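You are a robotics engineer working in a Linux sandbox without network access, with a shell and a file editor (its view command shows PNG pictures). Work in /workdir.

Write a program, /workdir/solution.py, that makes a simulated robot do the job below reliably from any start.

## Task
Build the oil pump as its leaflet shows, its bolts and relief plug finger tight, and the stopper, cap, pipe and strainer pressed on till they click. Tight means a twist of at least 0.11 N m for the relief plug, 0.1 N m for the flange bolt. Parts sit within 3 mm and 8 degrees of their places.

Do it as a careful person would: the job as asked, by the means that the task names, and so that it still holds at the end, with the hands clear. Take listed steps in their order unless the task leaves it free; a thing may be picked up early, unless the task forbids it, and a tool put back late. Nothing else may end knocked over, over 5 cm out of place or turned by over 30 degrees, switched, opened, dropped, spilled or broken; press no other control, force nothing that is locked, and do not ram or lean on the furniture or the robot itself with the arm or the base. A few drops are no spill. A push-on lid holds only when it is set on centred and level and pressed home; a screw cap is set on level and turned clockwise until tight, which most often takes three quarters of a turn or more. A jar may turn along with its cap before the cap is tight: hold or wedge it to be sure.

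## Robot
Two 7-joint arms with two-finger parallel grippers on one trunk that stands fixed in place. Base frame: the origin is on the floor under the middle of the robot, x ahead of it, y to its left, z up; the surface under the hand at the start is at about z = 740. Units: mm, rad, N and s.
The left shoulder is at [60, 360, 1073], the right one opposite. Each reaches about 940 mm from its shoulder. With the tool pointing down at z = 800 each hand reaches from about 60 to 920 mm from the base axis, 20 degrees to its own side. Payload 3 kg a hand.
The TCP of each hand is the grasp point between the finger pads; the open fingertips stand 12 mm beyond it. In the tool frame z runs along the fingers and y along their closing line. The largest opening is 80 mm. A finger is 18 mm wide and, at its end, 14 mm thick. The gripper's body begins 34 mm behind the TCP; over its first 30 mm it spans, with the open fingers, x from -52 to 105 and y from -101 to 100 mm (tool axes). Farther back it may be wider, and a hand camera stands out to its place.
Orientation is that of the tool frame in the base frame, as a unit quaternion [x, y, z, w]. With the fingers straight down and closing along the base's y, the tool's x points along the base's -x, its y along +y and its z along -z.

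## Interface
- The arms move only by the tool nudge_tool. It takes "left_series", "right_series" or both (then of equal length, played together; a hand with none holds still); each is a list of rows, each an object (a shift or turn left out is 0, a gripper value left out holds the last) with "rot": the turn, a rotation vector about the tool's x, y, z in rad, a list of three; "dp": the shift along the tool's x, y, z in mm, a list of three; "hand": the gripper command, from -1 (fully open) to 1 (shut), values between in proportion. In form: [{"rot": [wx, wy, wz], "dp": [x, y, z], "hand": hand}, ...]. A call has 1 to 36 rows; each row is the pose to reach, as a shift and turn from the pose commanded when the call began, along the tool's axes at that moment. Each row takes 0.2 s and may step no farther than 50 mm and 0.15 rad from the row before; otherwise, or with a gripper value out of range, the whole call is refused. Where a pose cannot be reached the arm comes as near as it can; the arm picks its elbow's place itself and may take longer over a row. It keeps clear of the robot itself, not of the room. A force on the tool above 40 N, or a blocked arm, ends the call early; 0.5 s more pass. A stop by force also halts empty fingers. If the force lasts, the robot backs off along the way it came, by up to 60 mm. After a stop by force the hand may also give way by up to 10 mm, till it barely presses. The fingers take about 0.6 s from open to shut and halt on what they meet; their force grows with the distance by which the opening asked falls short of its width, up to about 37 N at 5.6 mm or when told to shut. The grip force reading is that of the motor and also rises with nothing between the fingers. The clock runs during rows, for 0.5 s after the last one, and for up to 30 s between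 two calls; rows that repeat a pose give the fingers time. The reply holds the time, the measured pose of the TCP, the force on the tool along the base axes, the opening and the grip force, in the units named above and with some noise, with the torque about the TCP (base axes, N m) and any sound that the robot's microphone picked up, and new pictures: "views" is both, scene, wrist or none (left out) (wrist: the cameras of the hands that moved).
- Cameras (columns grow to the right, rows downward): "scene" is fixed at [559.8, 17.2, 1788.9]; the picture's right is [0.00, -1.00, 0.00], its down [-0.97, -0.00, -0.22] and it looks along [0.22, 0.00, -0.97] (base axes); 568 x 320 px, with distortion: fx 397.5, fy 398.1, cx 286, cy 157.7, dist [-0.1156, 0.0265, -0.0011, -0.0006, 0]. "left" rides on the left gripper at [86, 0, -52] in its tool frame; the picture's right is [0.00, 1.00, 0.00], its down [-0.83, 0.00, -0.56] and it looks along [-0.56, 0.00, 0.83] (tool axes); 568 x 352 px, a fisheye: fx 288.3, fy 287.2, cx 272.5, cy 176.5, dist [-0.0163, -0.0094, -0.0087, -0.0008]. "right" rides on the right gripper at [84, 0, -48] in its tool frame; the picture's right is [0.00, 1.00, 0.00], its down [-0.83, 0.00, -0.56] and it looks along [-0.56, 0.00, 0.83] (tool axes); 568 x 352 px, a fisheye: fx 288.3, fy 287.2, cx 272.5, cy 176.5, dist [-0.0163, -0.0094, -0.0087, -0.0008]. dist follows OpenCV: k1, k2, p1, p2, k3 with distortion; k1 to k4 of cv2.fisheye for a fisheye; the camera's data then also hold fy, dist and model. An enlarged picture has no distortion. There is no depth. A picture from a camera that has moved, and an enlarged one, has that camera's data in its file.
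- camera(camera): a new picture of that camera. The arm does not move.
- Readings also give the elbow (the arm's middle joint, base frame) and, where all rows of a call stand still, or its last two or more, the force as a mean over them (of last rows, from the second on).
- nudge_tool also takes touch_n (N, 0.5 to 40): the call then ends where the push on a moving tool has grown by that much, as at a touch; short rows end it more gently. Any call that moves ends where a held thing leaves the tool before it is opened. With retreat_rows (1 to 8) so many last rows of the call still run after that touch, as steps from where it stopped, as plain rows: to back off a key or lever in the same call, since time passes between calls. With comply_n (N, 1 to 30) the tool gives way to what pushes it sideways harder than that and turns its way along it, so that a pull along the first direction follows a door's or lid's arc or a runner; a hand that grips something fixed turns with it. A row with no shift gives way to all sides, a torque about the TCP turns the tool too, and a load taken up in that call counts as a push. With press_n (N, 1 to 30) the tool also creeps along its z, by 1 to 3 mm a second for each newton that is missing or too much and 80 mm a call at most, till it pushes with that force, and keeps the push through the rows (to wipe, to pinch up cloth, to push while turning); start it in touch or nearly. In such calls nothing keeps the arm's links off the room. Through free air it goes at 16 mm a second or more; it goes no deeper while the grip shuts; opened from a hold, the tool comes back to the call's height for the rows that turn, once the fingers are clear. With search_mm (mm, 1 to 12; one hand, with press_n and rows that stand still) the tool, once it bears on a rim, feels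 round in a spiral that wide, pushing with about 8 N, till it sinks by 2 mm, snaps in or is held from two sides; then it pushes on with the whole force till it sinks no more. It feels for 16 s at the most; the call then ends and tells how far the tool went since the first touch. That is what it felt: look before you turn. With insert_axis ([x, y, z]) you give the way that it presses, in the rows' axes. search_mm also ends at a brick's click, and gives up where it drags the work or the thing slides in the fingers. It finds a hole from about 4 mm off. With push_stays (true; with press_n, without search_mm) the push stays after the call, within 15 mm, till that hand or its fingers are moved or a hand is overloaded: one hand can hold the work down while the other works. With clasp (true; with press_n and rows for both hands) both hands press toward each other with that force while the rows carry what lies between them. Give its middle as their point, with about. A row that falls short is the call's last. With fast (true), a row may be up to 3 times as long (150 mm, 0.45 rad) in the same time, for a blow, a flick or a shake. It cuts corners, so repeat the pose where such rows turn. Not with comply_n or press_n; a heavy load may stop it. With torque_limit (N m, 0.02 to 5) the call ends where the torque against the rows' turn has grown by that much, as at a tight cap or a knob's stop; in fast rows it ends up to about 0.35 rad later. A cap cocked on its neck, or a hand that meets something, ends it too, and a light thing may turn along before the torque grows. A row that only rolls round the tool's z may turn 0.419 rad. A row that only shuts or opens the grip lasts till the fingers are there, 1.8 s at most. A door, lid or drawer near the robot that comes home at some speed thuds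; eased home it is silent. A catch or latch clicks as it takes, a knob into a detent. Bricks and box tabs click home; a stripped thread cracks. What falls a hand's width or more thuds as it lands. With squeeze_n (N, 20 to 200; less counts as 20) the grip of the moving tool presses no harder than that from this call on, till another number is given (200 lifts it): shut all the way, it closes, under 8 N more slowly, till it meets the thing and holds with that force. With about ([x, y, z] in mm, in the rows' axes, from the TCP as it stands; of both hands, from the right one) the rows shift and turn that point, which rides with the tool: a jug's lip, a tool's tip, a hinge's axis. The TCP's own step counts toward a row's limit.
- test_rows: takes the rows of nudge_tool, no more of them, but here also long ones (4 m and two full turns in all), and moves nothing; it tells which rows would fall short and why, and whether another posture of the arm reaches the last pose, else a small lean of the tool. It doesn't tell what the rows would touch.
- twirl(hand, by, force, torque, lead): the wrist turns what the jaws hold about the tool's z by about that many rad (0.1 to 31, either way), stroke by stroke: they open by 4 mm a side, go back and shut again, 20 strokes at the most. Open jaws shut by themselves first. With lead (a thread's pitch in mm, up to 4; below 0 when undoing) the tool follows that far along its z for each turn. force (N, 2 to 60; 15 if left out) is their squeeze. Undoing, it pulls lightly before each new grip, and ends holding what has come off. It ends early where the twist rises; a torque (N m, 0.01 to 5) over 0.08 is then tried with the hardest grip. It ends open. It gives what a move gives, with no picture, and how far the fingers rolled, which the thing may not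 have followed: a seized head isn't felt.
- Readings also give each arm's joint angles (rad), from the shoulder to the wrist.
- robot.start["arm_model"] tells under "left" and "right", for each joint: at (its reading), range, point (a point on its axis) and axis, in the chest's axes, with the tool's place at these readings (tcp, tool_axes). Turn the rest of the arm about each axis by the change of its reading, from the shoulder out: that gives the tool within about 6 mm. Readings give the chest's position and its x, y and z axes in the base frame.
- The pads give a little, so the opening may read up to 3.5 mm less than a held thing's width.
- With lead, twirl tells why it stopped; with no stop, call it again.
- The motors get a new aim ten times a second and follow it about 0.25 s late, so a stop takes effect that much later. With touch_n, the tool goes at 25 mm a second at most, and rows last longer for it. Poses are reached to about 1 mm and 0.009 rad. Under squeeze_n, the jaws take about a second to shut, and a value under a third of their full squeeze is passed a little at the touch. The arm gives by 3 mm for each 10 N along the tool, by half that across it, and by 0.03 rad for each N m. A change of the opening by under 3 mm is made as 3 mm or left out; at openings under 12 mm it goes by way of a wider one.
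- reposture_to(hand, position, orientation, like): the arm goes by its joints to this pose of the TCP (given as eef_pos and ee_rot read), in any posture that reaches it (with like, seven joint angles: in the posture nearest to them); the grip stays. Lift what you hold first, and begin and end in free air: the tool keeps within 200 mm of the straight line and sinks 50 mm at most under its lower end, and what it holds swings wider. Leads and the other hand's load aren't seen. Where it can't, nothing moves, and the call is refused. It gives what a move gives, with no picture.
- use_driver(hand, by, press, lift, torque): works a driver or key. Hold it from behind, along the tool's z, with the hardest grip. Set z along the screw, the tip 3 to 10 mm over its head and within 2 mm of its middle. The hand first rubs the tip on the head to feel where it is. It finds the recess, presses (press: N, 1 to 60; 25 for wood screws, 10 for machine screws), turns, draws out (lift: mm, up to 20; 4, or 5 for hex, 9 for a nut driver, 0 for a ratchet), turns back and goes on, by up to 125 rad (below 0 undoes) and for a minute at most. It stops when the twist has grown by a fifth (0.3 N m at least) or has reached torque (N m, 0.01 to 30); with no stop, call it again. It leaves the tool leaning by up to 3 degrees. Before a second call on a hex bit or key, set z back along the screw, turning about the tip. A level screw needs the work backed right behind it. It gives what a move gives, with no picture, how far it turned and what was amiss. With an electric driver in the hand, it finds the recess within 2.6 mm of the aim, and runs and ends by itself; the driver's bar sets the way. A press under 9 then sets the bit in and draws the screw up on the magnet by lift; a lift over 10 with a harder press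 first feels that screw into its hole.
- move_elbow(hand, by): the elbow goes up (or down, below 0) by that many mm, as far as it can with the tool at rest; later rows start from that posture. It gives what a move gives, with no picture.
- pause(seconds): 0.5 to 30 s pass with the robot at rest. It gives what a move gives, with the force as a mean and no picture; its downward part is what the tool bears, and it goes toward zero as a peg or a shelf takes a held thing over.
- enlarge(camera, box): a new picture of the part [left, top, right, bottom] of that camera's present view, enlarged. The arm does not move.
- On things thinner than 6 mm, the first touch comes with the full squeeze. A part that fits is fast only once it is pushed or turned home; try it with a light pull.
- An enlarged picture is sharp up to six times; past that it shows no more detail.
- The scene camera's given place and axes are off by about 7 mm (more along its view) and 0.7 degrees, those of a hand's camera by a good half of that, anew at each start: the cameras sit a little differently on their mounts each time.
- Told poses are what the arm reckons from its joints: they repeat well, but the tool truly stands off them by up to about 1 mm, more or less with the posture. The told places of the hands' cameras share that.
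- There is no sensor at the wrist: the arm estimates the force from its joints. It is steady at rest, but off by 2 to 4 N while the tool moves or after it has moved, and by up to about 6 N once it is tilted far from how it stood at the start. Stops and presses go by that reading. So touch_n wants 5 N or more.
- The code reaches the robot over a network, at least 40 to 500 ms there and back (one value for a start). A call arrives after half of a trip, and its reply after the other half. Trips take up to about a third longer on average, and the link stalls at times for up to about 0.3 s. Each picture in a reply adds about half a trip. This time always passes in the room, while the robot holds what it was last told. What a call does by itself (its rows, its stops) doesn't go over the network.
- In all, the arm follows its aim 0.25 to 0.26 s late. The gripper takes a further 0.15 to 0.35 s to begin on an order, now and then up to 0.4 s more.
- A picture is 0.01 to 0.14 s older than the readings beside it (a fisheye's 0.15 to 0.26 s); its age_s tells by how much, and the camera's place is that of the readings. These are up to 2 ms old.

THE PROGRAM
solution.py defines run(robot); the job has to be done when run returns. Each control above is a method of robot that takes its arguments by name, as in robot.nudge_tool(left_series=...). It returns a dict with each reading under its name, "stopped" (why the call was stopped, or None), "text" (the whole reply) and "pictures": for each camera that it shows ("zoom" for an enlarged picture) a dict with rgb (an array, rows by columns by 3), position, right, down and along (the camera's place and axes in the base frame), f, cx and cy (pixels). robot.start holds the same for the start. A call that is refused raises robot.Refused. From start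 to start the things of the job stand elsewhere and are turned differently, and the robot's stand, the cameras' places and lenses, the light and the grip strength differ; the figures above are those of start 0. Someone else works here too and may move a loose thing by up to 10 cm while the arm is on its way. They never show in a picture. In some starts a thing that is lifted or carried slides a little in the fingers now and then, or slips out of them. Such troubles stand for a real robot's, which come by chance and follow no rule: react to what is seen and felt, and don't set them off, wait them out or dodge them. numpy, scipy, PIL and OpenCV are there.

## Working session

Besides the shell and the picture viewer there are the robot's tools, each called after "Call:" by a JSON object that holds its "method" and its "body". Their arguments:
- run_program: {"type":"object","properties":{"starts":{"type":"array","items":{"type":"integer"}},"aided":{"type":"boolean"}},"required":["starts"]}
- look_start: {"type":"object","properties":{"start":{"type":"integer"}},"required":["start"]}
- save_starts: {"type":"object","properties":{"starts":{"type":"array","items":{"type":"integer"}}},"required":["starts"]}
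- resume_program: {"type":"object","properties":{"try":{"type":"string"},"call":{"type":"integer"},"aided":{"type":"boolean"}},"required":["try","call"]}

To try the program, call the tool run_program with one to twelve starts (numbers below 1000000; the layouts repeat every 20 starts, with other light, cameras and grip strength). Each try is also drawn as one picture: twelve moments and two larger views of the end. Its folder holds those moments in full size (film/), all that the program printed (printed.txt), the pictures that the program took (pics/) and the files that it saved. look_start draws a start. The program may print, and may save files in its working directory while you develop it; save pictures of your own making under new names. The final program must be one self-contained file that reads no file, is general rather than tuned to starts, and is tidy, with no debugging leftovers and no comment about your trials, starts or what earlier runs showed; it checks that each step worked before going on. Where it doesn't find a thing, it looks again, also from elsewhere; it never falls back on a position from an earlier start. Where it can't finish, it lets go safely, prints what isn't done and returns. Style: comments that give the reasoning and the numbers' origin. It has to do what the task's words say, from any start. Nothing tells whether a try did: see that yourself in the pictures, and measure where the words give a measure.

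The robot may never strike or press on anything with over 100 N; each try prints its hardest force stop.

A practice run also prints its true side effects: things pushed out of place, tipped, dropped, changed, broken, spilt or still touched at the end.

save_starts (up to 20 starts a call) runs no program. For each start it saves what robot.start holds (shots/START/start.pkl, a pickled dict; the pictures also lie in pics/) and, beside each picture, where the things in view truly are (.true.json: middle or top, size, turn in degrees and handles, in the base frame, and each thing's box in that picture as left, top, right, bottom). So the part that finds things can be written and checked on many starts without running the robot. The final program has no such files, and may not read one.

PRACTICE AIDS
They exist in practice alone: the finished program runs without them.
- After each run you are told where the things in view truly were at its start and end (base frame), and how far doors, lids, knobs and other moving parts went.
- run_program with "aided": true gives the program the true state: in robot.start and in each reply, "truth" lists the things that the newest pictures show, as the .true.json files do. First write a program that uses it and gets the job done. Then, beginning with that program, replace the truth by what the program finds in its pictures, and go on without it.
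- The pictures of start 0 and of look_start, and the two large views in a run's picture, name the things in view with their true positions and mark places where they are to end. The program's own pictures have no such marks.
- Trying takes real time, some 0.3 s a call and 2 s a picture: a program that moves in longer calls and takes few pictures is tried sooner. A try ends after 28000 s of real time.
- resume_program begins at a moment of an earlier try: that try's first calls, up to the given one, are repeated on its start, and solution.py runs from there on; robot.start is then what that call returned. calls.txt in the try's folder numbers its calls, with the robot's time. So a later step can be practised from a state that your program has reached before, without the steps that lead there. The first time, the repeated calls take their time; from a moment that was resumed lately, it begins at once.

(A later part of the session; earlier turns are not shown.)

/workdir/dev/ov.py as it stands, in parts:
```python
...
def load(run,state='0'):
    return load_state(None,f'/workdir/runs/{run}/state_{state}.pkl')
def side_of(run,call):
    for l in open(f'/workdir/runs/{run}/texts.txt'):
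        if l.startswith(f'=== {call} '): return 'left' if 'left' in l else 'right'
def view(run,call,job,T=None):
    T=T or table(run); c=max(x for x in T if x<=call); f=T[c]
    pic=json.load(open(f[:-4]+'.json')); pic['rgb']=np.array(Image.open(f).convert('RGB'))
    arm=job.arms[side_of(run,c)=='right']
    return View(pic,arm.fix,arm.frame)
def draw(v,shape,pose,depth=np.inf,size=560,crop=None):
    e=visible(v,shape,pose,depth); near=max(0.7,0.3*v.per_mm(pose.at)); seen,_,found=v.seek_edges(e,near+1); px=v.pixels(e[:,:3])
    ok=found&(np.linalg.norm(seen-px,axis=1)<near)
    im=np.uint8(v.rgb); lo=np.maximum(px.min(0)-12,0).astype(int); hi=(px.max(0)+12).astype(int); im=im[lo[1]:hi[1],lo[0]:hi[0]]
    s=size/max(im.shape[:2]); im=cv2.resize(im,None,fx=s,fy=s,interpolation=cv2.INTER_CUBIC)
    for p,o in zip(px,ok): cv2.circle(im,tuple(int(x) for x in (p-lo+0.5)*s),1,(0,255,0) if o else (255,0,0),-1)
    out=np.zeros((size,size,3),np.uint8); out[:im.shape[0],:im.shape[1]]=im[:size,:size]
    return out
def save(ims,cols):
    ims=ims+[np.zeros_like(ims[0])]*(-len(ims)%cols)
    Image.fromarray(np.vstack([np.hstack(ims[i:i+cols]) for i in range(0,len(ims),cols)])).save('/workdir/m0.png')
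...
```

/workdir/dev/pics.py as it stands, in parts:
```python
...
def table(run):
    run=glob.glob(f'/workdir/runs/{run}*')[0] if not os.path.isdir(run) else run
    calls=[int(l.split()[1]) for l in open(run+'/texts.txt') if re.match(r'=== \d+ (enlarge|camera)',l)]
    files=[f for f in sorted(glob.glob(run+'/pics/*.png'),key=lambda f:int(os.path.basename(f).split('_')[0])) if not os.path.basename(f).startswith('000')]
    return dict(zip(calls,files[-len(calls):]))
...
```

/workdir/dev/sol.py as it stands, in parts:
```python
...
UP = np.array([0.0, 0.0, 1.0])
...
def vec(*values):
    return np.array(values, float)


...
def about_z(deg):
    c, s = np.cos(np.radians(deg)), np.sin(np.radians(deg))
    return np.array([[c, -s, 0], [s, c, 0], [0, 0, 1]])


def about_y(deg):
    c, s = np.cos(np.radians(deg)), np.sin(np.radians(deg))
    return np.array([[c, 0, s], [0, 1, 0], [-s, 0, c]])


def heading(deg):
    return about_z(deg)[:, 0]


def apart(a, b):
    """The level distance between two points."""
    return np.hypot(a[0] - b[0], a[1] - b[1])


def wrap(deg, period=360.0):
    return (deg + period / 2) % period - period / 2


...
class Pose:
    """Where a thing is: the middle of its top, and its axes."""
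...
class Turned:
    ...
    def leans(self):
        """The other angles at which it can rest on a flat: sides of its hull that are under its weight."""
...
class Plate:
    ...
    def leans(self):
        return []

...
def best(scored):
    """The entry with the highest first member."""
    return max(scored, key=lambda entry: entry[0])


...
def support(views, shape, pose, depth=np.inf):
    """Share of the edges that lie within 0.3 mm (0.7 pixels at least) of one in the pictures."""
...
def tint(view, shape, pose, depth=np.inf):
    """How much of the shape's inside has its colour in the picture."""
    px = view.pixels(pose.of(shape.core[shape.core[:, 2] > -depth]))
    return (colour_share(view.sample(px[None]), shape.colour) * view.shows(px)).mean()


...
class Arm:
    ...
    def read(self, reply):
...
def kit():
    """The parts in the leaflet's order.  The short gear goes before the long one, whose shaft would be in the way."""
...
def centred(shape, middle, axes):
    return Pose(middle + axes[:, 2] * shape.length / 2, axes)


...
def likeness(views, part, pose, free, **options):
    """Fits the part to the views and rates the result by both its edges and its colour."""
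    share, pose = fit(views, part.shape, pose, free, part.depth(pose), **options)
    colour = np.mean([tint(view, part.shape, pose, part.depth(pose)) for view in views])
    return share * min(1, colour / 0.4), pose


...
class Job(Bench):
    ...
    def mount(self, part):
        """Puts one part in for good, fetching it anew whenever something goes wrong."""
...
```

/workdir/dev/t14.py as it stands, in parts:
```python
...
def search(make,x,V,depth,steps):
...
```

```bash
cd /workdir; cat dev/tx.py dev/pics.py dev/ov.py; python3 dev/tx.py 022_start65 333 336 | cut -c1-700
```

```text
# usage: tx.py RUN a b [side] : compact listing of calls a..b
import sys,glob,re
run=glob.glob(f'/workdir/runs/{sys.argv[1]}*')[0]; a,b=int(sys.argv[2]),int(sys.argv[3])
for blk in open(run+'/texts.txt').read().split('=== ')[1:]:
    L=blk.strip().split('\n'); n=int(L[0].split()[0])
    if not a<=n<=b or ' enlarge' in L[0] or ' camera' in L[0] or (' pause' in L[0] and 'heard' not in blk): continue
    side='right' if 'right_series' in L[0] else 'left'
    g=lambda k:next((l.split(': ',1)[1] for l in L if l.startswith(k)),'')
    rest=[l for l in L[1:] if not re.match(r'(left|right)[_ ]|clock|chest|stops so far',l)]
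    print(re.sub(r"'insert_axis': \[[^]]*\]|nudge_tool|_series|[{}']",'',L[0]),g('clock'),g(side+'_eef_pos'),g(side+'_ee_rot') if len(sys.argv)>4 else '','F',g(side+'_wrist_force'),'T',g(side+'_torque'),'gap',g(side+'_finger_gap'),' '.join(rest)[:330])
# usage: pics.py RUN cols scale call...   (montage of the pictures taken at/just before these calls; a-b = all between)
import sys,glob,os,re
from PIL import Image, ImageDraw
def table(run):
    run=glob.glob(f'/workdir/runs/{run}*')[0] if not os.path.isdir(run) else run
    calls=[int(l.split()[1]) for l in open(run+'/texts.txt') if re.match(r'=== \d+ (enlarge|camera)',l)]
    files=[f for f in sorted(glob.glob(run+'/pics/*.png'),key=lambda f:int(os.path.basename(f).split('_')[0])) if not os.path.basename(f).startswith('000')]
    return dict(zip(calls,files[-len(calls):]))
if __name__=='__main__':
    T=table(sys.argv[1]); cols=int(sys.argv[2]); sc=float(sys.argv[3]); sel=[]
    for a in sys.argv[4:]:
        if '-' in a: lo,hi=map(int,a.split('-')); sel+=[c for c in T if lo<=c<=hi]
        else: sel.append(max(c for c in T if c<=int(a)))
    w=int(568*sc); W=Image.new('RGB',(w*min(cols,len(sel)),w*((len(sel)+cols-1)//cols)))
    for k,c in enumerate(sel):
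        i=Image.open(T[c]).convert('RGB'); i=i.resize((int(i.width*sc),int(i.height*sc)),Image.LANCZOS)
        ImageDraw.Draw(i).text((3,3),str(c),fill=(255,0,255)); W.paste(i,(w*(k%cols),w*(k//cols)))
    W.save('/workdir/m0.png')
import sys,json; sys.path.insert(0,'/workdir/dev')
from sol import *
import sol
from pics import table
from PIL import Image
def load(run,state='0'):
    return load_state(None,f'/workdir/runs/{run}/state_{state}.pkl')
def side_of(run,call):
    for l in open(f'/workdir/runs/{run}/texts.txt'):
        if l.startswith(f'=== {call} '): return 'left' if 'left' in l else 'right'
def view(run,call,job,T=None):
    T=T or table(run); c=max(x for x in T if x<=call); f=T[c]
    pic=json.load(open(f[:-4]+'.json')); pic['rgb']=np.array(Image.open(f).convert('RGB'))
    arm=job.arms[side_of(run,c)=='right']
    return View(pic,arm.fix,arm.frame)
def draw(v,shape,pose,depth=np.inf,size=560,crop=None):
    e=visible(v,shape,pose,depth); near=max(0.7,0.3*v.per_mm(pose.at)); seen,_,found=v.seek_edges(e,near+1); px=v.pixels(e[:,:3])
    ok=found&(np.linalg.norm(seen-px,axis=1)<near)
    im=np.uint8(v.rgb); lo=np.maximum(px.min(0)-12,0).astype(int); hi=(px.max(0)+12).astype(int); im=im[lo[1]:hi[1],lo[0]:hi[0]]
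    s=size/max(im.shape[:2]); im=cv2.resize(im,None,fx=s,fy=s,interpolation=cv2.INTER_CUBIC)
    for p,o in zip(px,ok): cv2.circle(im,tuple(int(x) for x in (p-lo+0.5)*s),1,(0,255,0) if o else (255,0,0),-1)
    out=np.zeros((size,size,3),np.uint8); out[:im.shape[0],:im.shape[1]]=im[:size,:size]
    return out
def save(ims,cols):
    ims=ims+[np.zeros_like(ims[0])]*(-len(ims)%cols)
    Image.fromarray(np.vstack([np.hstack(ims[i:i+cols]) for i in range(0,len(ims),cols)])).save('/workdir/m0.png')
def plan_view(v,x0,x1,y0,y1,z,s=3):
    x,y=np.meshgrid(np.arange(x1,x0,-1/s),np.arange(y1,y0,-1/s),indexing='ij')
    im=np.uint8(v.sample(v.pixels(np.stack([x,y,np.full(x.shape,z)],-1)),v.rgb)).copy()
    for gx in range(int(np.ceil(x0/20))*20,x1,20): cv2.putText(im,str(gx),(0,int((x1-gx)*s)),0,0.35,(255,0,255)); im[min(int((x1-gx)*s),len(im)-1),::6]=(255,0,255)
    for gy in range(int(np.ceil(y0/20))*20,y1,20): cv2.putText(im,str(gy),(int((y1-gy)*s),10),0,0.35,(255,0,255)); im[::6,min(int((y1-gy)*s),im.shape[1]-1)]=(255,0,255)
    return im
333  left: 2 900.1 [637.0, 60.7, 930.7]  F [0.1, -0.8, -0.3] T [0.18, 0.04, -0.16] gap 79.6 
334  left: 7 902.5 [619.8, 299.8, 959.6]  F [0.9, -1.8, -0.2] T [0.3, 0.13, -0.23] gap 79.6 
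335  right: 11 906.5 [631.1, -96.7, 903.4]  F [0.4, 3.3, -0.2] T [-0.34, -0.12, 0.05] gap 44.0 
336  right: 10 908.5 [635.7, -4.6, 876.7]  F [-1.5, 2.0, -0.2] T [-0.2, -0.29, 0.01] gap 44.0 
```

```bash
cd /workdir; awk '/^=== 336 /,/^=== 337 /' runs/022_start65/texts.txt | cut -c1-600; awk '/^=== 335 /,/^=== 336 /' runs/022_start65/texts.txt | grep right_j; python3 - <<'EOF'
import pickle
s=pickle.load(open('/workdir/shots/0/start.pkl','rb'))
import numpy as np
np.set_printoptions(precision=2,suppress=True)
for side in ('left','right'):
    m=s['arm_model'][side]
    for k,v in m.items(): print(side,k,np.array(v).tolist())
EOF
```

```text
=== 336 nudge_tool {'right_series': 10}
clock: 908.5
left_eef_pos: [619.7, 300.1, 959.7]
left_ee_rot: [-0.001, 1.0, 0.003, -0.001]
left_wrist_force: [0.3, 1.0, 0.5]
left_torque: [0.04, -0.02, -0.09]
left_finger_gap: 79.6
left_grip_force: 0.0
left_joint angles: [-0.318, 0.201, 0.436, 2.138, -0.12, 0.826, 0.195]
left_elbow: [199.9, 370.0, 1368.0]
right_eef_pos: [635.7, -4.6, 876.7]
right_ee_rot: [0.692, -0.641, 0.244, 0.226]
right_wrist_force: [-1.5, 2.0, -0.2]
right_torque: [-0.2, -0.29, 0.01]
right_finger_gap: 44.0
right_grip_force: 0.1
right_joint angles: [0.585, 0.895, 0.182, 1.23, -0.663, 1.518, -0.712]
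right_elbow: [300.1, -184.0, 1207.0]
right hand out of reach, approached as far as the arm can: row 5 (row 5: the arm would meet the other arm; short by 22.0 mm and 0.122 rad)
right joints allow a turn about the tool's z of: [1.222, -2.967]
chest position: [0.1, -0.0, 1073.1]
chest axes: [[1.0, 0.0001, 0.0], [-0.0001, 1.0, 0.0], [0.0, 0.0, 1.0]]
=== 337 nudge_tool {'right_series': 15}
right_joint angles: [0.36, 0.665, 0.19, 1.513, -0.375, 1.384, -0.454]
left at [0.11118, -0.11833, 0.11432, 2.27347, 0.01623, 0.98594, 0.21572]
left range [[-2.86234, 2.86234], [-1.72788, 1.72788], [-2.86234, 2.86234], [0.10472, 3.03687], [-2.86234, 2.86234], [-0.57596, 3.12414], [-3.64774, 2.07694]]
left point [[60.0, 360.0, 0.0], [60.0, 360.0, 0.0], [22.9, 364.1, 313.8], [102.8, 345.7, 323.5], [459.7, 266.1, 180.2], [459.7, 266.1, 180.2], [545.6, 247.3, 73.2]]
left axis [[0.0, 0.0, -1.0], [0.1109, 0.9938, 0.0], [0.1172, -0.0131, -0.993], [0.2228, 0.9748, 0.0135], [-0.8143, 0.1785, 0.5522], [0.2141, 0.9768, 0.0], [0.0002, 0.0, 1.0]]
left slides [False, False, False, False, False, False, False]
left tcp [545.6, 247.3, -26.8]
left tool_axes [[-1.0, 0.0001, 0.0002], [0.0001, 1.0, 0.0], [-0.0002, 0.0, -1.0]]
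right at [0.13718, 0.06039, 0.09058, 2.09963, -0.00628, 0.9821, 0.23091]
right range [[-2.86234, 2.86234], [-1.72788, 1.72788], [-2.86234, 2.86234], [0.10472, 3.03687], [-2.86234, 2.86234], [-0.57596, 3.12414], [-3.64774, 2.07694]]
right point [[60.0, -360.0, 0.0], [60.0, -360.0, 0.0], [78.9, -357.4, 315.4], [159.1, -338.8, 310.5], [514.6, -255.7, 165.7], [514.6, -255.7, 165.7], [600.3, -235.5, 58.7]]
right axis [[0.0, 0.0, 1.0], [-0.1368, 0.9906, 0.0], [0.0598, 0.0083, 0.9982], [-0.2256, 0.9742, 0.0055], [0.8094, 0.1905, -0.5556], [-0.229, 0.9734, 0.0002], [-0.0003, 0.0002, -1.0]]
right slides [False, False, False, False, False, False, False]
right tcp [600.2, -235.5, -41.3]
right tool_axes [[-1.0, -0.0001, 0.0003], [-0.0001, 1.0, 0.0002], [-0.0003, 0.0002, -1.0]]
```

```bash
cd /workdir; python3 dev/pics.py 022_start67 5 0.5 715-729; cp m0.png m1.png; python3 dev/pics.py 022_start69 5 0.5 657-672
```

```text
(no output)
```

View /workdir/m1.png

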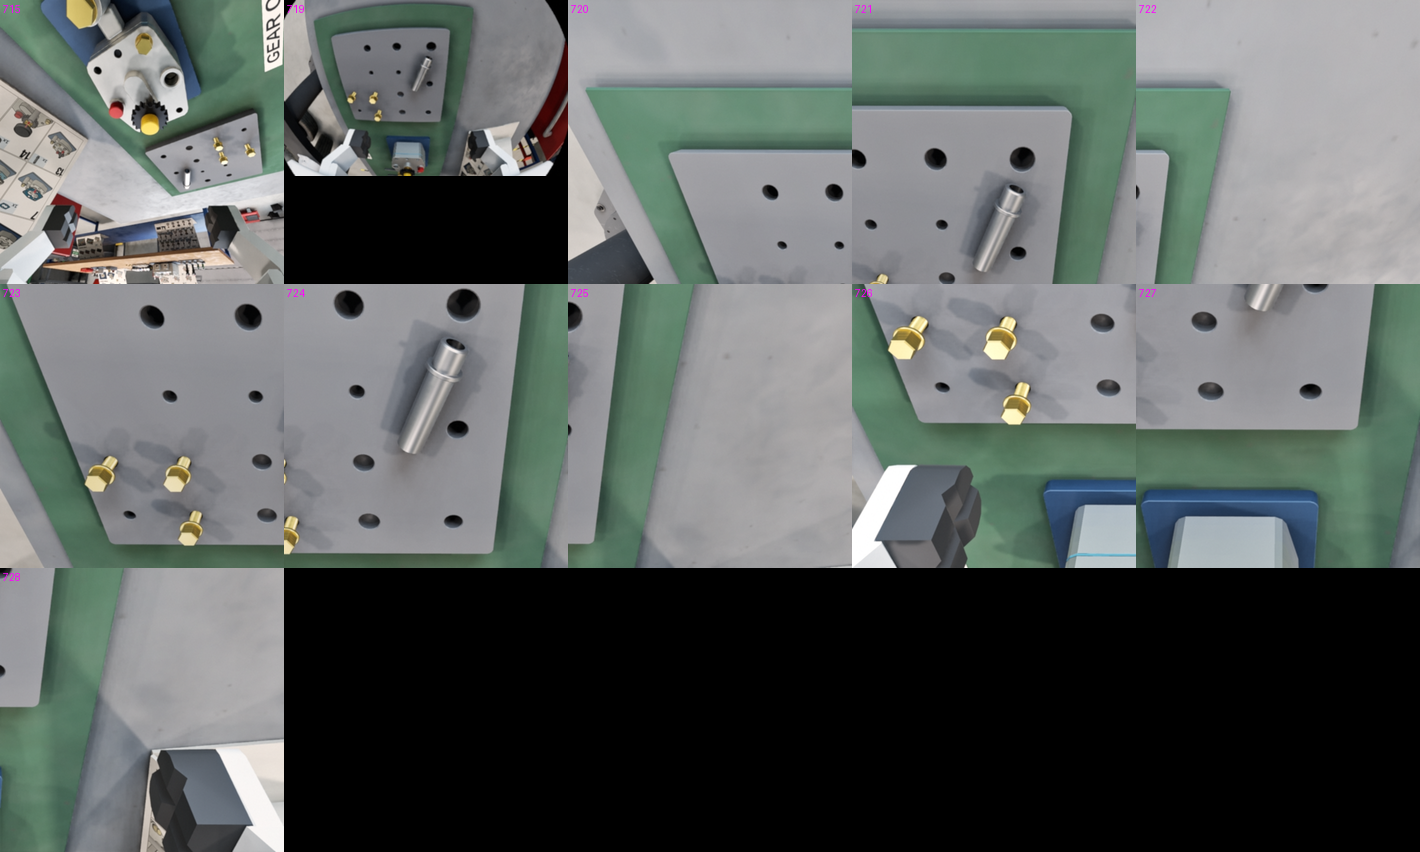

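View /workdir/m0.png

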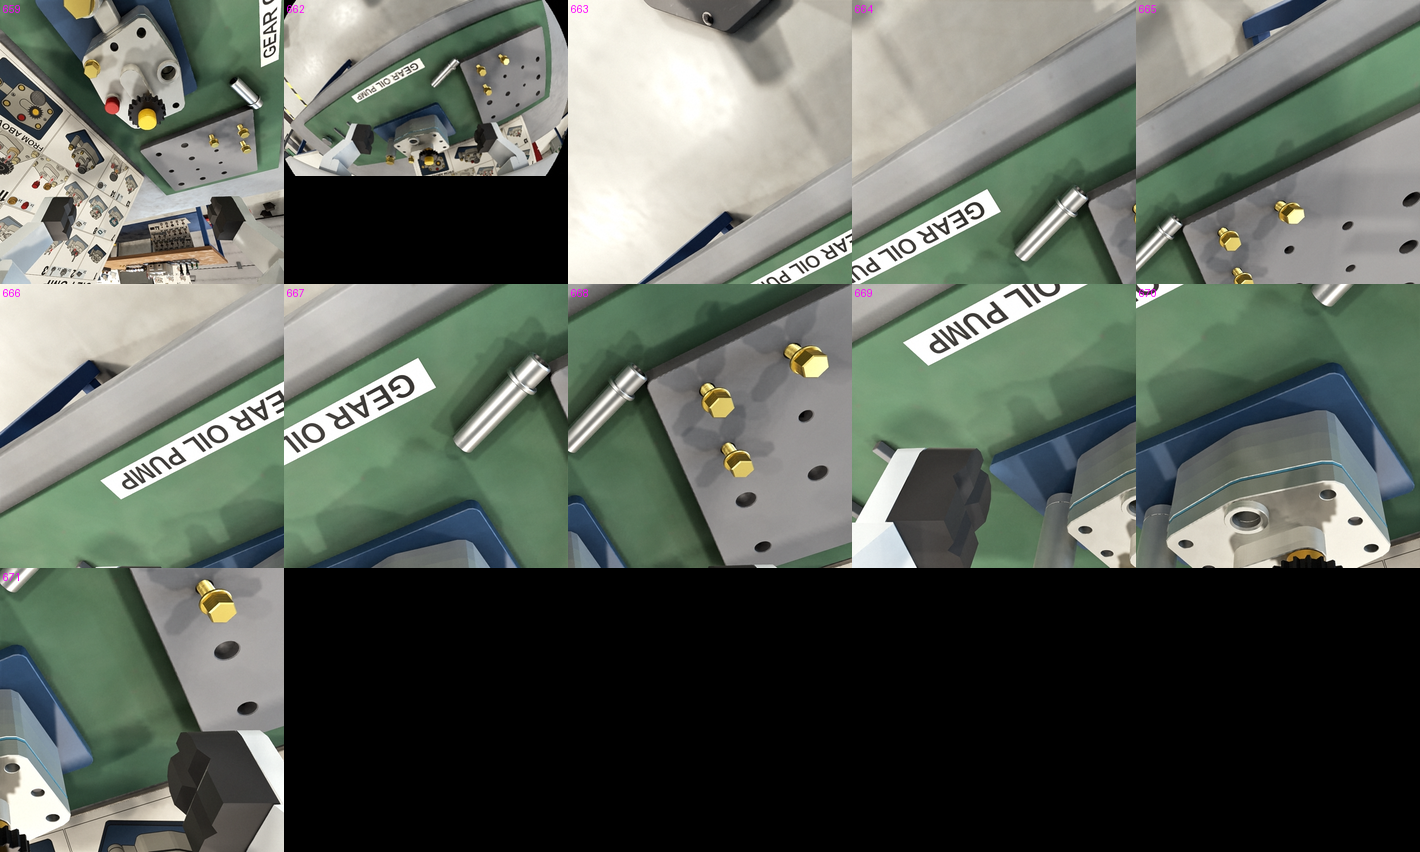

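```bash
cd /workdir; awk -F'[][ ]' '$2>=276 && $2<=421' runs/022_start67/out.txt | cut -c1-200; python3 dev/pics.py 022_start67 5 0.5 285-315 364-370 400-420
```

```text
[276 873s]   examined 0.63 [-41.6 115.  -44. ] 97.18 0.55 [-40.2 113.1 -47.9] 103.94 -22.42 True T[-1.5  0.9  1.6] 90 -108.0
[276 874s] relief spring plan 0 left -202.42 -35 [ 0.   0.  11.2] 3.79 12 True [  0.  -96.   33.6] -40 41.06
[279 880s]   glance 0.51 [ 2.9 -1.3  0. ]
[282 883s]   glance 0.39 [ 6.  -2.1  0. ]
[282 883s]   both 0.46 [ 2.4 -1.1 -3.3] 5.01 T[-4.7  1.3  1.6] 90 -108.0
[283 884s]   lower 8 False [-0.2 -0.3  0.1] [-2.1 -1.4 -0.6] 20.8
[284 887s]   grip [0.2 0.2 0.2] 11.2 [-2.1 -2.1 -1.5]
[290 901s]   in hand 0.4 -0.91 10.9 T[-0.6  0.6  5.2] 166 38.0
[291 905s]   lower 8 False [ 0.6 -0.1  2.9] [-2.6 -2.6  4.7] 10.9
[291 905s]   set in 36.57 [ 0.6 -0.1] [-2.6 -2.6  4.7] 10.9
[297 920s]   in tower relief spring 0.95 [ 60.8 145.   84.1]
[298 923s] state 6
[298 923s] relief plug plan 0 left 0.33 15 [0.  0.  4.4] 9.5 19 True [  0.  -96.   40.5] -30 15.0
[302 931s]   glance 0.91 [ 0.5 -0.   0. ]
[305 935s]   glance 0.78 [ 1.5 -0.1  0. ]
[305 935s]   both 0.89 [-0.  -0.1  0.6] -0.24 T[ 0.1  0.4 -0.1] 0 -90.0
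[306 936s]   lower 8 False [-0.8  0.4  0.2] [-1.8 -1.9  0.2] 28.1
[308 939s]   grip [ 0.3 -0.3  0.1] 18.2 [-1.5 -1.5 -0.7]
[314 962s]   in hand 0.71 -0.14 18.2 T[-0.3 -0.1 -0. ] 0 -120.0
[315 969s]   lower 8 True [ 0.1 -0.1 13.3] [-1.5 -2.1  1.7] 18.2
[316 976s]   lower 14 True [-0.4 -0.6 13. ] [-3.1  0.4  1.7] 18.2
[317 1032s]   searched 47.22 [-6.4  3.1] [-4.1 -1.1  1.4] stopped in row 4 : it sank and bears again, or is held from two sides
[317 1032s]   set in 47.22 [-6.4  3.1] [-4.1 -1.1  1.4] 18.2
[323 1056s]   in hand 0.78 0.21 18.2 T[-0.2 -0.5 -0.6] 0 -120.0
[324 1062s]   lower 8 True [ 0.1 -0.3 12.8] [-2.1 -0.9  2.1] 18.2
[325 1070s]   lower 14 True [-0.4  0.1 12.6] [-3.1  0.2  1.4] 18.2
[326 1098s]   searched 46.52 [-7.5  1.1] [-3.  -1.   0.4] stopped in row 4 : it sank and bears again, or is held from two sides
[326 1098s]   set in 46.52 [-7.5  1.1] [-3.  -1.   0.4] 18.2
[327 1102s] LOST the relief plug won't go in None
[330 1113s]   lower 8 False [ 0.5 -0.2 -0.1] [-1.6 -1.2  1. ] 18.2
[335 1123s]   pump 0.75 [0.4 0.1 0. ] 0.03
[354 1175s]   examined 0.65 [ -4.2 346.6 -18. ] 0.0 0.86 [ -4.2 344.3 -21.7] 0.0 71.0 True T[ 0.2 -0.1  0.2] 0 -90.0
[354 1176s] relief plug plan 0 left -0.06 15 [0.  0.  4.4] 9.5 19 True [  0.  -96.   40.5] -30 15.0
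[357 1183s]   glance 0.92 [-0.1  0.   0. ]
[360 1186s]   glance 0.8 [-0.3 -0.1  0. ]
[360 1186s]   both 0.87 [-0.2 -0.   0.1] 0.23 T[ 0.5 -0.1  0.1] 0 -90.0
[361 1188s]   lower 8 False [-0.1 -0.9  0.2] [ 0.3 -2.   0.4] 28.1
[363 1192s]   grip [0.2 0.4 0.4] 18.2 [-0.8 -1.2  1. ]
[366 1204s] LOST the relief plug slipped out of the fingers [-10.  -95.5  49.9]
[369 1209s]   pump 0.76 [ 0.5 -0.   0. ] 0.09
[372 1214s]   gauge relief plug 0.22 0.23 33.09 -19.87 0.0 T[-45.    1.3 -52.6] 0 -117.0
[392 1265s]   examined 0.57 [-46.1 -93.9 -22. ] 0.0 0.79 [-45.6 -95.  -18.9] 0.0 -140.56 True T[ 0.6  0.2 -0.6] 0 -117.0
[392 1266s] relief plug plan 0 right 32.5 4 [0.  0.  3.1] 9.5 19 True [  0.  -96.   40.5] 30 4.0
[395 1273s]   glance 0.92 [ 0.1 -0.2  0. ]
[398 1277s]   glance 0.88 [0.3 0.1 0. ]
[398 1277s]   both 0.92 [-0.  -0.2  0.3] 0.3 T[0.3 0.9 0.8] 0 -117.0
[399 1279s]   lower 8 False [ 0.   0.5 -0. ] [-0.2 -2.3  3.6] 28.1
[400 1283s]   grip [-0.1  0.6  0.2] 18.2 [ 0.2 -1.4  3.2]
[405 1304s]   in hand 0.77 -0.33 18.2 T[-0.6  0.4  0.9] 1 -120.0
[406 1311s]   lower 8 True [ 0.3  0.1 12.8] [-0.3 -1.8  2. ] 18.2
[407 1317s]   lower 14 True [-0.9  0.7 12.4] [-1.2 -0.3  2.7] 18.2
[408 1338s]   searched 43.63 [-10.4   0.6] [-1.3 -3.5  1.5] stopped in row 4 : it sank and bears again, or is held from two sides
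[408 1338s]   set in 43.63 [-10.4   0.6] [-1.3 -3.5  1.5] 18.2
[413 1349s]   in hand 0.56 0.27 18.2 T[-0.5  0.7  1.9] 2 -120.0
[414 1354s]   lower 8 True [ 0.2 -0.6  1.2] [0.3 0.7 3.6] 18.2
[414 1354s]   set in 40.72 [ 0.2 -0.6] [0.3 0.7 3.6] 18.2
[419 1370s]   gauge relief plug 0.69 0.89 41.09 -16.15 0.0 T[ 0.   0.3 -0.6] 0 -169.0
[420 1371s] state 7
[420 1371s] gasket plan 0 right 90.62 12 [0.  0.  8.6] 5.0 38 True [0. 0. 7.] 90.0 12.0
```

View /workdir/m0.png

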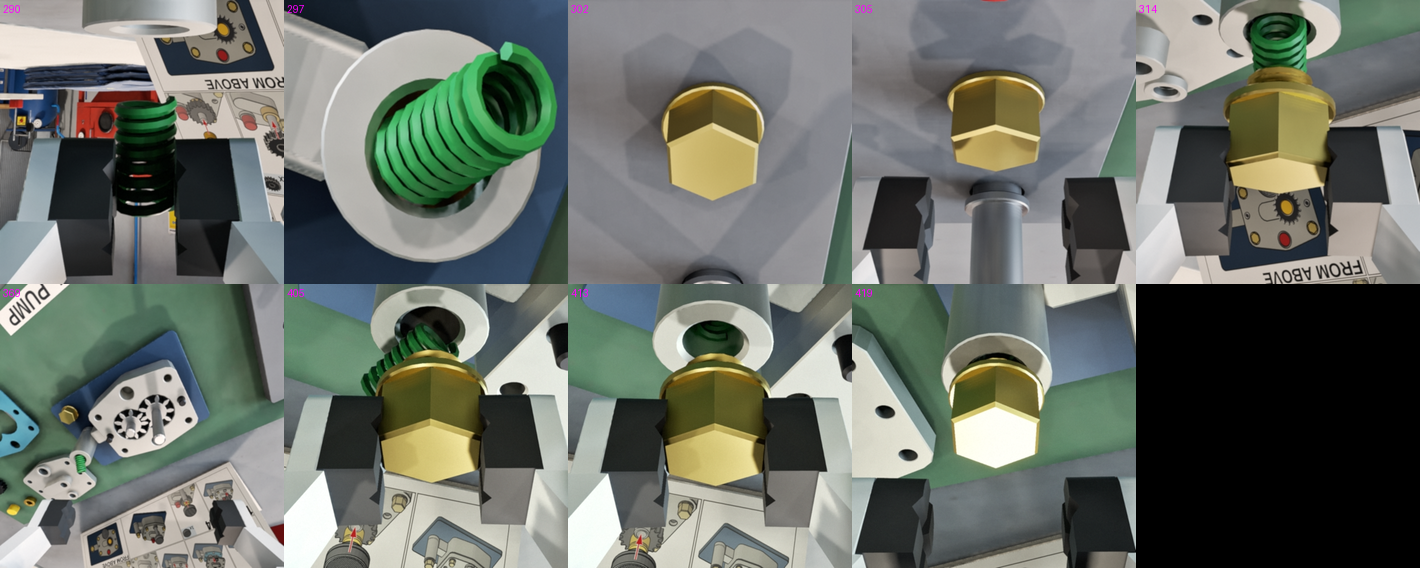

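```bash
cd /workdir; python3 dev/pics.py 022_start66 5 0.5 335-338 466-470 620-625 930-936 938-942; awk -F'[][ ]' '($2>=462 && $2<=477)||($2>=616 && $2<=631)' runs/022_start66/out.txt | cut -c1-200;  python3 dev/tx.py 022_start66 470 476 | cut -c1-400; python3 dev/tx.py 022_start66 626 630 | cut -c1-400; awk -F'[][ ]' '($2>=465 && $2<=476)' runs/022_start64/out.txt | cut -c1-200; python3 dev/tx.py 022_start64 472 475 | cut -c1-400
```

```text
[462 1370s]   examined 0.57 [-166.1  102.8  -40.5] 97.42 0.76 [-165.4  103.7  -40.1] 98.83 -161.11 True T[ 0.4  0.5 -0. ] 100 -65.0
[462 1380s] relief plug plan 0 right 198.89 -25 [0.  0.  7.7] 7.0 19 False [-132.9 -128.4  -32. ] 168.89 20
[468 1397s]   glance 0.8 [-0.4 -0.4  0. ]
[471 1400s]   glance 0.76 [-0.6 -0.3  0. ]
[471 1400s]   both 0.74 [-0.5 -0.4 -0.1] 0.23 T[ 0.8  0.2 -1.5] 100 -65.0
[472 1402s]   lower 8 False [-0.9  0.5 -0.1] [ 0.9 -0.8  1.5] 28.0
[474 1406s]   grip [0.4 0.  0.1] 20.4 [0.1 0.2 0.7]
[476 1412s] LOST the relief plug slipped out of the fingers [-95.2  50.2   8.7]
[616 1818s]   examined 0.78 [-126.2 -130.   -50. ] 176.22 0.75 [-125.1 -129.7  -49.8] 180.0 76.06 True T[0.1 0.  0.1] 180 -64.0
[616 1848s] relief plug plan 0 left -43.94 0 [0. 0. 5.] 7.0 14.0 False [-20.  117.  -49.5] 46.06 0
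[621 1868s]   glance 0.8 [ 0.  -0.2  0. ]
[624 1871s]   glance 0.71 [ 0.  -0.1  0. ]
[624 1871s]   both 0.82 [ 0.6 -0.7 -1.2] -0.02 T[-0.5  0.7  1.4] 180 -64.0
[625 1874s]   lower 8 False [0. 0. 2.] [-1.5  1.4  2.8] 22.6
[628 1887s]   grip [ 0.6 -0.4  2. ] 17.4 [-1.6  0.1  6.2]
[630 1896s] LOST the relief plug slipped out of the fingers [-96.2  87.9 -20.1]
472  right: 7, touch_n: 8 911.4 [610.2, 153.1, 770.2]  F [0.9, -0.8, 1.5] T [0.07, 0.03, 0.16] gap 28.0 
473  right: 1 912.5 [611.7, 152.6, 770.5]  F [0.1, 0.1, 0.7] T [-0.05, -0.09, 0.05] gap 28.0 
474  right: 2, squeeze_n: 200 914.2 [611.5, 152.6, 770.4]  F [0.1, 0.2, 0.7] T [-0.06, -0.1, 0.06] gap 20.4 
475  right: 3 915.7 [611.7, 152.3, 790.7]  F [0.3, -0.4, 0.0] T [0.03, -0.15, -0.02] gap 20.4 
476  right: 19 918.1 [684.3, 100.6, 819.8]  F [-0.8, 0.3, 0.3] T [-0.01, -0.21, 0.02] gap 0.0 stopped in row 8 (right hand): the held thing left the tool; the commanded pose is now the measured one
626  left: 1 1274.1 [656.7, -80.4, 777.4]  F [-1.7, 1.3, 4.2] T [0.39, -0.16, 0.17] gap 22.7 
627  left: 1 1275.2 [656.4, -80.9, 777.4]  F [-0.9, 0.7, 4.5] T [0.4, -0.14, 0.15] gap 22.7 
628  left: 2, squeeze_n: 200 1276.8 [656.1, -81.1, 777.9]  F [-1.6, 0.1, 6.2] T [0.3, -0.32, 0.16] gap 17.4 
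629  left: 3 1278.2 [654.4, -80.0, 794.2]  F [-1.1, 0.0, -1.6] T [0.07, -0.1, 0.01] gap 17.4 
630  left: 19 1281.6 [684.3, 138.0, 808.8]  F [-0.6, -0.7, -2.5] T [0.24, -0.09, 0.08] gap 0.0 stopped in row 12 (left hand): the held thing left the tool; the commanded pose is now the measured one
[465 1305s]   examined 0.66 [-31.5 318.9 -20. ] 50.11 0.71 [-31.7 319.6 -17.9] 53.13 149.45 True T[ 0.2 -1.2 -0.1] 51 -106.0
[465 1306s] relief plug plan 0 left -30.55 0 [0. 0. 5.] 7.0 19 False [-133.   110.1  -31.9] -0.55 0
[468 1314s]   glance 0.88 [0.4 0.  0. ]
[471 1317s]   glance 0.68 [-0.1  0.3  0. ]
[471 1317s]   both 0.82 [ 1.1 -0.3 -1.4] 0.72 T[-1.  -0.9  1.3] 51 -106.0
[472 1319s]   lower 8 False [-0.1  0.6  0.5] [-1.  -0.4  0.8] 28.1
[473 1322s]   grip [-0.1  0.6  0.6] 20.1 [-1.  -0.1  0.6]
[475 1330s] LOST the relief plug slipped out of the fingers [-133.5  111.    -2.3]
472  left: 7, touch_n: 8 761.3 [746.9, 371.7, 790.4]  F [-1.0, -0.4, 0.8] T [0.21, 0.03, 0.06] gap 28.1 
473  left: 2, squeeze_n: 200 762.8 [746.9, 371.7, 790.5]  F [-1.0, -0.1, 0.6] T [0.23, 0.02, 0.05] gap 20.1 
474  left: 3 764.2 [747.2, 370.8, 810.0]  F [-0.6, 0.5, -2.1] T [-0.04, 0.0, 0.16] gap 20.1 
475  left: 14 767.4 [643.7, 161.5, 807.5]  F [0.6, 1.0, 0.3] T [0.07, -0.01, 0.02] gap 0.0 stopped in row 13 (left hand): the held thing left the tool; the commanded pose is now the measured one
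```

View /workdir/m0.png

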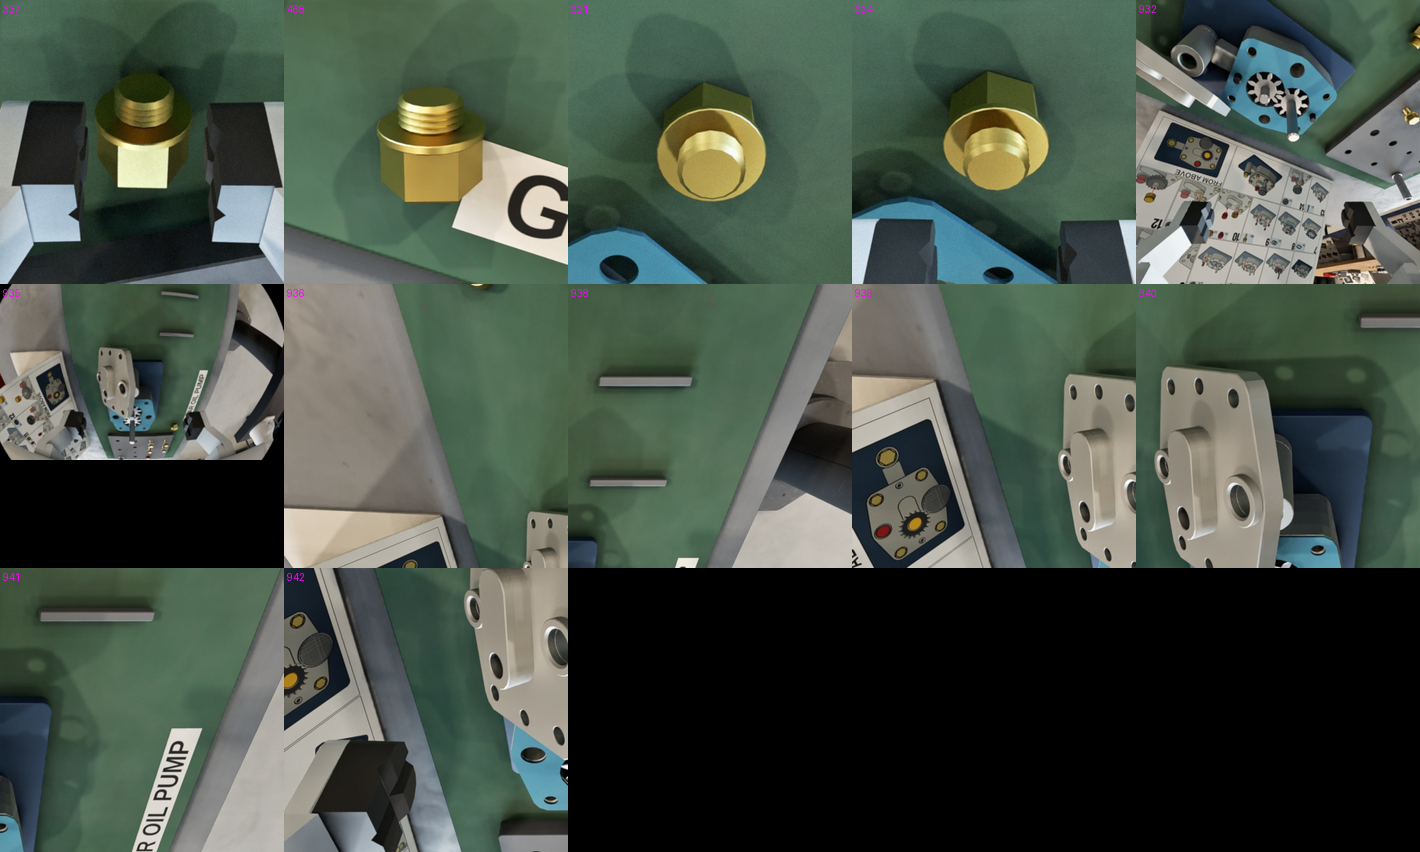

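```bash
cd /workdir; cat > dev/eps.py <<'EOF'
"""find episodes with truth, from aided runs"""
import sys,re,glob,os; sys.path.insert(0,'/workdir/dev')
from ov import *
import sol
def nums(s): return [float(x) for x in re.findall(r'-?\d+\.?\d*(?:e[-+]\d+)?',s)]
def episodes(run):
    txt=open(f'/workdir/runs/{run}/texts.txt').read().split('=== ')[1:]
    kinds=[b.split()[1] for b in txt]
    lines=[(int(re.match(r'\[(\d+)',l).group(1)),l) for l in open(f'/workdir/runs/{run}/out.txt') if re.match(r'\[\d+ ',l)]
    names=[p.name for p in kit()]; state='0'; k=None; eps=[]; cur=None
    for c,l in lines:
        if '] state ' in l: state=l.split()[-1]
        m=re.search(r'\] (.*) plan 0',l)
        if m: k=names.index(m.group(1)); cur=None
        if 'LOST' in l: cur=dict(run=run,state=state,k=k,start=c,looks=[],close=[],truth=None,end=c); eps.append(cur)
        if 'examined' in l and cur is not None:
            cur['end']=c
            head,_,t=l.partition(' T[')
            v=nums(head.split('examined')[1]); at=np.array(v[6:9]); lean,to=v[9:11]
            zs=[i+1 for i in range(c-1,c-9,-1) if kinds[i]=='enlarge'][:2][::-1]
            cur['close'].append((zs,np.array(v[1:4]),v[4],v[5]))
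            if t:
                t=nums(t); shape=kit()[k].shape
                mid=at-about_z(to)@about_y(lean)@UP*shape.length/2
                if cur['truth'] is None or np.linalg.norm(t[:3])<cur['d']: cur['truth']=mid+t[:3]; cur['d']=np.linalg.norm(t[:3]); cur['tilt']=t[3]
    for e in eps:
        e['looks']=[i+1 for i in range(e['start'],e['end']) if kinds[i]=='camera' and all(x=='enlarge' for x in kinds[i+1:i+10])]
    return [e for e in eps if e['truth'] is not None]
def setup(e):
    job=load(e['run'],e['state']); part=job.parts[e['k']]; part.pose=None; part.entered=False
    return job,part
def tiles(e,job,call,T):
    wide=view(e['run'],call,job,T); arm=job.arms[side_of(e['run'],call)=='right']
    axes=wide.told.axes@arm.mount.axes.T; at=wide.told.at-axes@arm.mount.at
    yaw=np.degrees(np.arctan2(-axes[0,1],axes[1,1])); spot=at+55*heading(yaw)
    mids=[vec(*spot[:2],-25)+about_z(yaw)@(dx,dy,0) for dx in (-95,0,95) for dy in (-100,0,100)]
    return [(wide,mids[4])]+[(view(e['run'],call+1+i,job,T),m) for i,m in enumerate(mids)]
def all_eps(pat='022_*'):
    return [e for d in sorted(glob.glob('/workdir/runs/'+pat)) for e in episodes(os.path.basename(d))]
if __name__=='__main__':
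    for i,e in enumerate(all_eps()): print(i,e['run'],kit()[e['k']].name,e['truth'].round(0),e['tilt'],e['looks'],len(e['close']))
EOF
python3 dev/eps.py
```

```text
0 022_start57 cover [  53. -210.  -37.] 0.0 [412] 1
1 022_start61 collar [ 100. -266.  -45.] 0.0 [1126] 1
2 022_start62 dowel 1 [ -6. 294. -32.] 0.0 [137] 2
3 022_start64 short gear [ 29. 130. -23.] 0.0 [95] 1
4 022_start64 dowel 1 [-82. 112. -39.] 0.0 [172] 1
5 022_start64 relief plunger [-111.   51.  -42.] 90.0 [333] 1
6 022_start64 relief spring [-95. -30. -38.] 0.0 [392] 1
7 022_start64 relief plug [-25. 314. -24.] 51.0 [450] 1
8 022_start64 relief plug [-104.  109.  -38.] 100.0 [481, 517, 553, 565] 9
9 022_start64 relief plug [-125.  109.  -38.] 100.0 [601, 637, 673, 697, 709, 728, 748, 760, 778] 15
10 022_start65 long gear [ 53.  72. -29.] 95.0 [118] 1
11 022_start65 long gear [-128.  111.  -32.] 104.0 [157] 1
12 022_start65 long gear [-175.  109.  -36.] 114.0 [193] 1
13 022_start65 long gear [-131.   21.  -32.] 104.0 [233, 269, 305] 11
14 022_start65 long gear [-131.   21.  -32.] 104.0 [344] 4
15 022_start65 long gear [-131.   21.  -32.] 104.0 [389] 1
16 022_start65 long gear [-131.   21.  -32.] 104.0 [416] 1
17 022_start65 long gear [-131.   21.  -32.] 104.0 [443] 4
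18 022_start65 long gear [-131.   21.  -32.] 104.0 [488] 2
19 022_start66 relief plug [-84. 119. -39.] 99.0 [285, 315] 4
20 022_start66 relief plug [-156.  107.  -39.] 100.0 [350, 386, 422, 447] 11
21 022_start66 relief plug [-110.   64.  -40.] 180.0 [486] 1
22 022_start66 relief plug [-124. -131.  -40.] 180.0 [526] 1
23 022_start66 relief plug [-126.   11.  -40.] 180.0 [563] 1
24 022_start66 relief plug [-125. -130.  -40.] 180.0 [601] 1
25 022_start66 relief plug [-98.  63. -39.] 100.0 [636] 1
26 022_start66 relief plug [-126.  109.  -39.] 100.0 [676, 712, 748, 766, 786, 798, 812, 824, 862] 16
27 022_start66 cover [  35. -111.   10.] 51.0 [935, 947, 959, 971, 991, 1009] 3
28 022_start67 relief spring [-52. 118. -44.] 90.0 [261] 1
29 022_start67 relief plug [ -4. 344. -32.] 0.0 [339] 1
30 022_start67 relief plug [-45. -95. -30.] 0.0 [377] 1
31 022_start67 flange bolt 4 [-82. -45. -32.] 0.0 [480] 1
32 022_start67 stopper [-42. 282. -26.] 0.0 [535] 1
33 022_start67 sprocket [   1. -257.  -44.] 0.0 [626] 1
34 022_start67 pipe [ 39. 294. -26.] 93.0 [719, 749, 761, 786, 822, 858, 896, 920, 956, 986] 29
35 022_start68 flange bolt 1 [-51. 118. -42.] 79.0 [385] 1
36 022_start68 flange bolt 1 [-123. -128.  -42.] 79.0 [425] 1
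37 022_start68 collar [  54. -243.  -44.] 0.0 [524] 1
38 022_start68 cap [  47. -251.  -42.] 0.0 [597] 1
39 022_start69 cover [  50. -198.  -35.] 0.0 [325] 1
40 022_start69 flange bolt 2 [-83. 129. -30.] 0.0 [379] 1
41 022_start69 stopper [-29. 235. -25.] 0.0 [436] 1
42 022_start69 collar [  52. -236.  -43.] 0.0 [511] 1
43 022_start69 pipe [ 47. 101. -39.] 93.0 [626] 1
44 022_start69 pipe [-130.  123.  -39.] 93.0 [662, 698, 734, 767, 805, 838, 876, 907, 933, 970] 35
```

```bash
cd /workdir; cat > dev/t17.py <<'EOF'
from eps import *
E=all_eps(); ims=[]
for i in map(int,sys.argv[1:]):
    e=E[i]; job,part=setup(e); T=table(e['run']); tl=tiles(e,job,e['looks'][0],T); shape=part.shape
    v=min(tl[1:],key=lambda t:apart(t[1],e['truth']))[0]
    gs=[centred(shape,e['truth'],about_z(to)@about_y(e['tilt'])@about_z(sp)) for to in range(0,360,4) for sp in ([0,shape.period/4,shape.period/2,0.75*shape.period] if shape.period else [0])]
    g=sorted(gs,key=lambda g:-support([v],shape,g))[:6]
    s,p=best(likeness([v],part,x,(0,1,3,4,5)) for x in g)
    spin=Pose(p.at,about_y(-p.lean)@about_z(-p.leans_to)@p.axes).yaw
    print(i,part.name,round(s,2),p.at,p.lean,p.leans_to,wrap(spin,shape.period or 360),'tint',tint(v,shape,p),shape.leans())
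    ims.append(draw(v,shape,p,size=350))
save(ims,4)
EOF
python3 dev/t17.py 34 44 43 13 10 12 8 9 19 28 5 35
```

```text
34 pipe 0.43 [ 25.6 260.3 -28.3] 88.85301495225367 -111.6341594654867 21.002113633276878 tint 0.999753 [np.float64(92.39461010905117)]
44 pipe 0.57 [-115.2   92.1  -41. ] 95.14502739664239 -64.10800547017944 -3.4414141904072437 tint 0.99550474 [np.float64(92.39461010905117)]
43 pipe 0.26 [ 17.8  86.1 -41. ] 94.8961250810897 -150.02438754946272 19.69973006696992 tint 0.9336199 [np.float64(92.39461010905117)]
13 long gear 0.58 [-157.1   59.5  -43.3] 103.13066834190283 122.98749903435629 -9.328159450491398 tint 0.9935304 [np.float64(104.64236964965517), np.float64(90.0), np.float64(31.34980773465865)]
10 long gear 0.35 [ 98.3  79.6 -33.2] 94.83942232767775 10.735231797013974 -7.988884385962379 tint 0.74867046 [np.float64(104.64236964965517), np.float64(90.0), np.float64(31.34980773465865)]
12 long gear 0.57 [-218.4  107.9  -55. ] 112.85350643558282 -178.49576268041017 17.958034139567822 tint 1.0 [np.float64(104.64236964965517), np.float64(90.0), np.float64(31.34980773465865)]
8 relief plug 0.5 [-110.1  102.3  -39.7] 97.79452971927634 -128.68173081662044 -29.382337514638266 tint 0.9809927 [180, np.float64(92.66356409781837), np.float64(53.13010235415599)]
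9 relief plug 0.63 [-135.6  111.4  -39.7] 99.08925456072774 171.34724183625565 29.46505713985526 tint 0.68772566 [180, np.float64(92.66356409781837), np.float64(53.13010235415599)]
19 relief plug 0.46 [-80.9 130.  -40.2] 95.32330336291331 79.34295719601134 29.18965797297055 tint 1.0 [180, np.float64(92.66356409781837), np.float64(53.13010235415599)]
28 relief spring 0.65 [-41.7 115.1 -43.5] 97.3411635771135 -18.201196124984047 -64.80345285940194 tint 0.9774031 [np.float64(90.0)]
5 relief plunger 0.8 [-121.    47.9  -42. ] 90.14872976266285 -157.8447459555277 43.30395880338929 tint 0.78039455 [np.float64(90.0)]
35 flange bolt 1 0.52 [-51.4 101.3 -38.9] 77.62563778933286 -93.09408845241842 20.387231948498567 tint 0.9601318 [180, np.float64(79.79602627826831), np.float64(96.44737394521849)]
```

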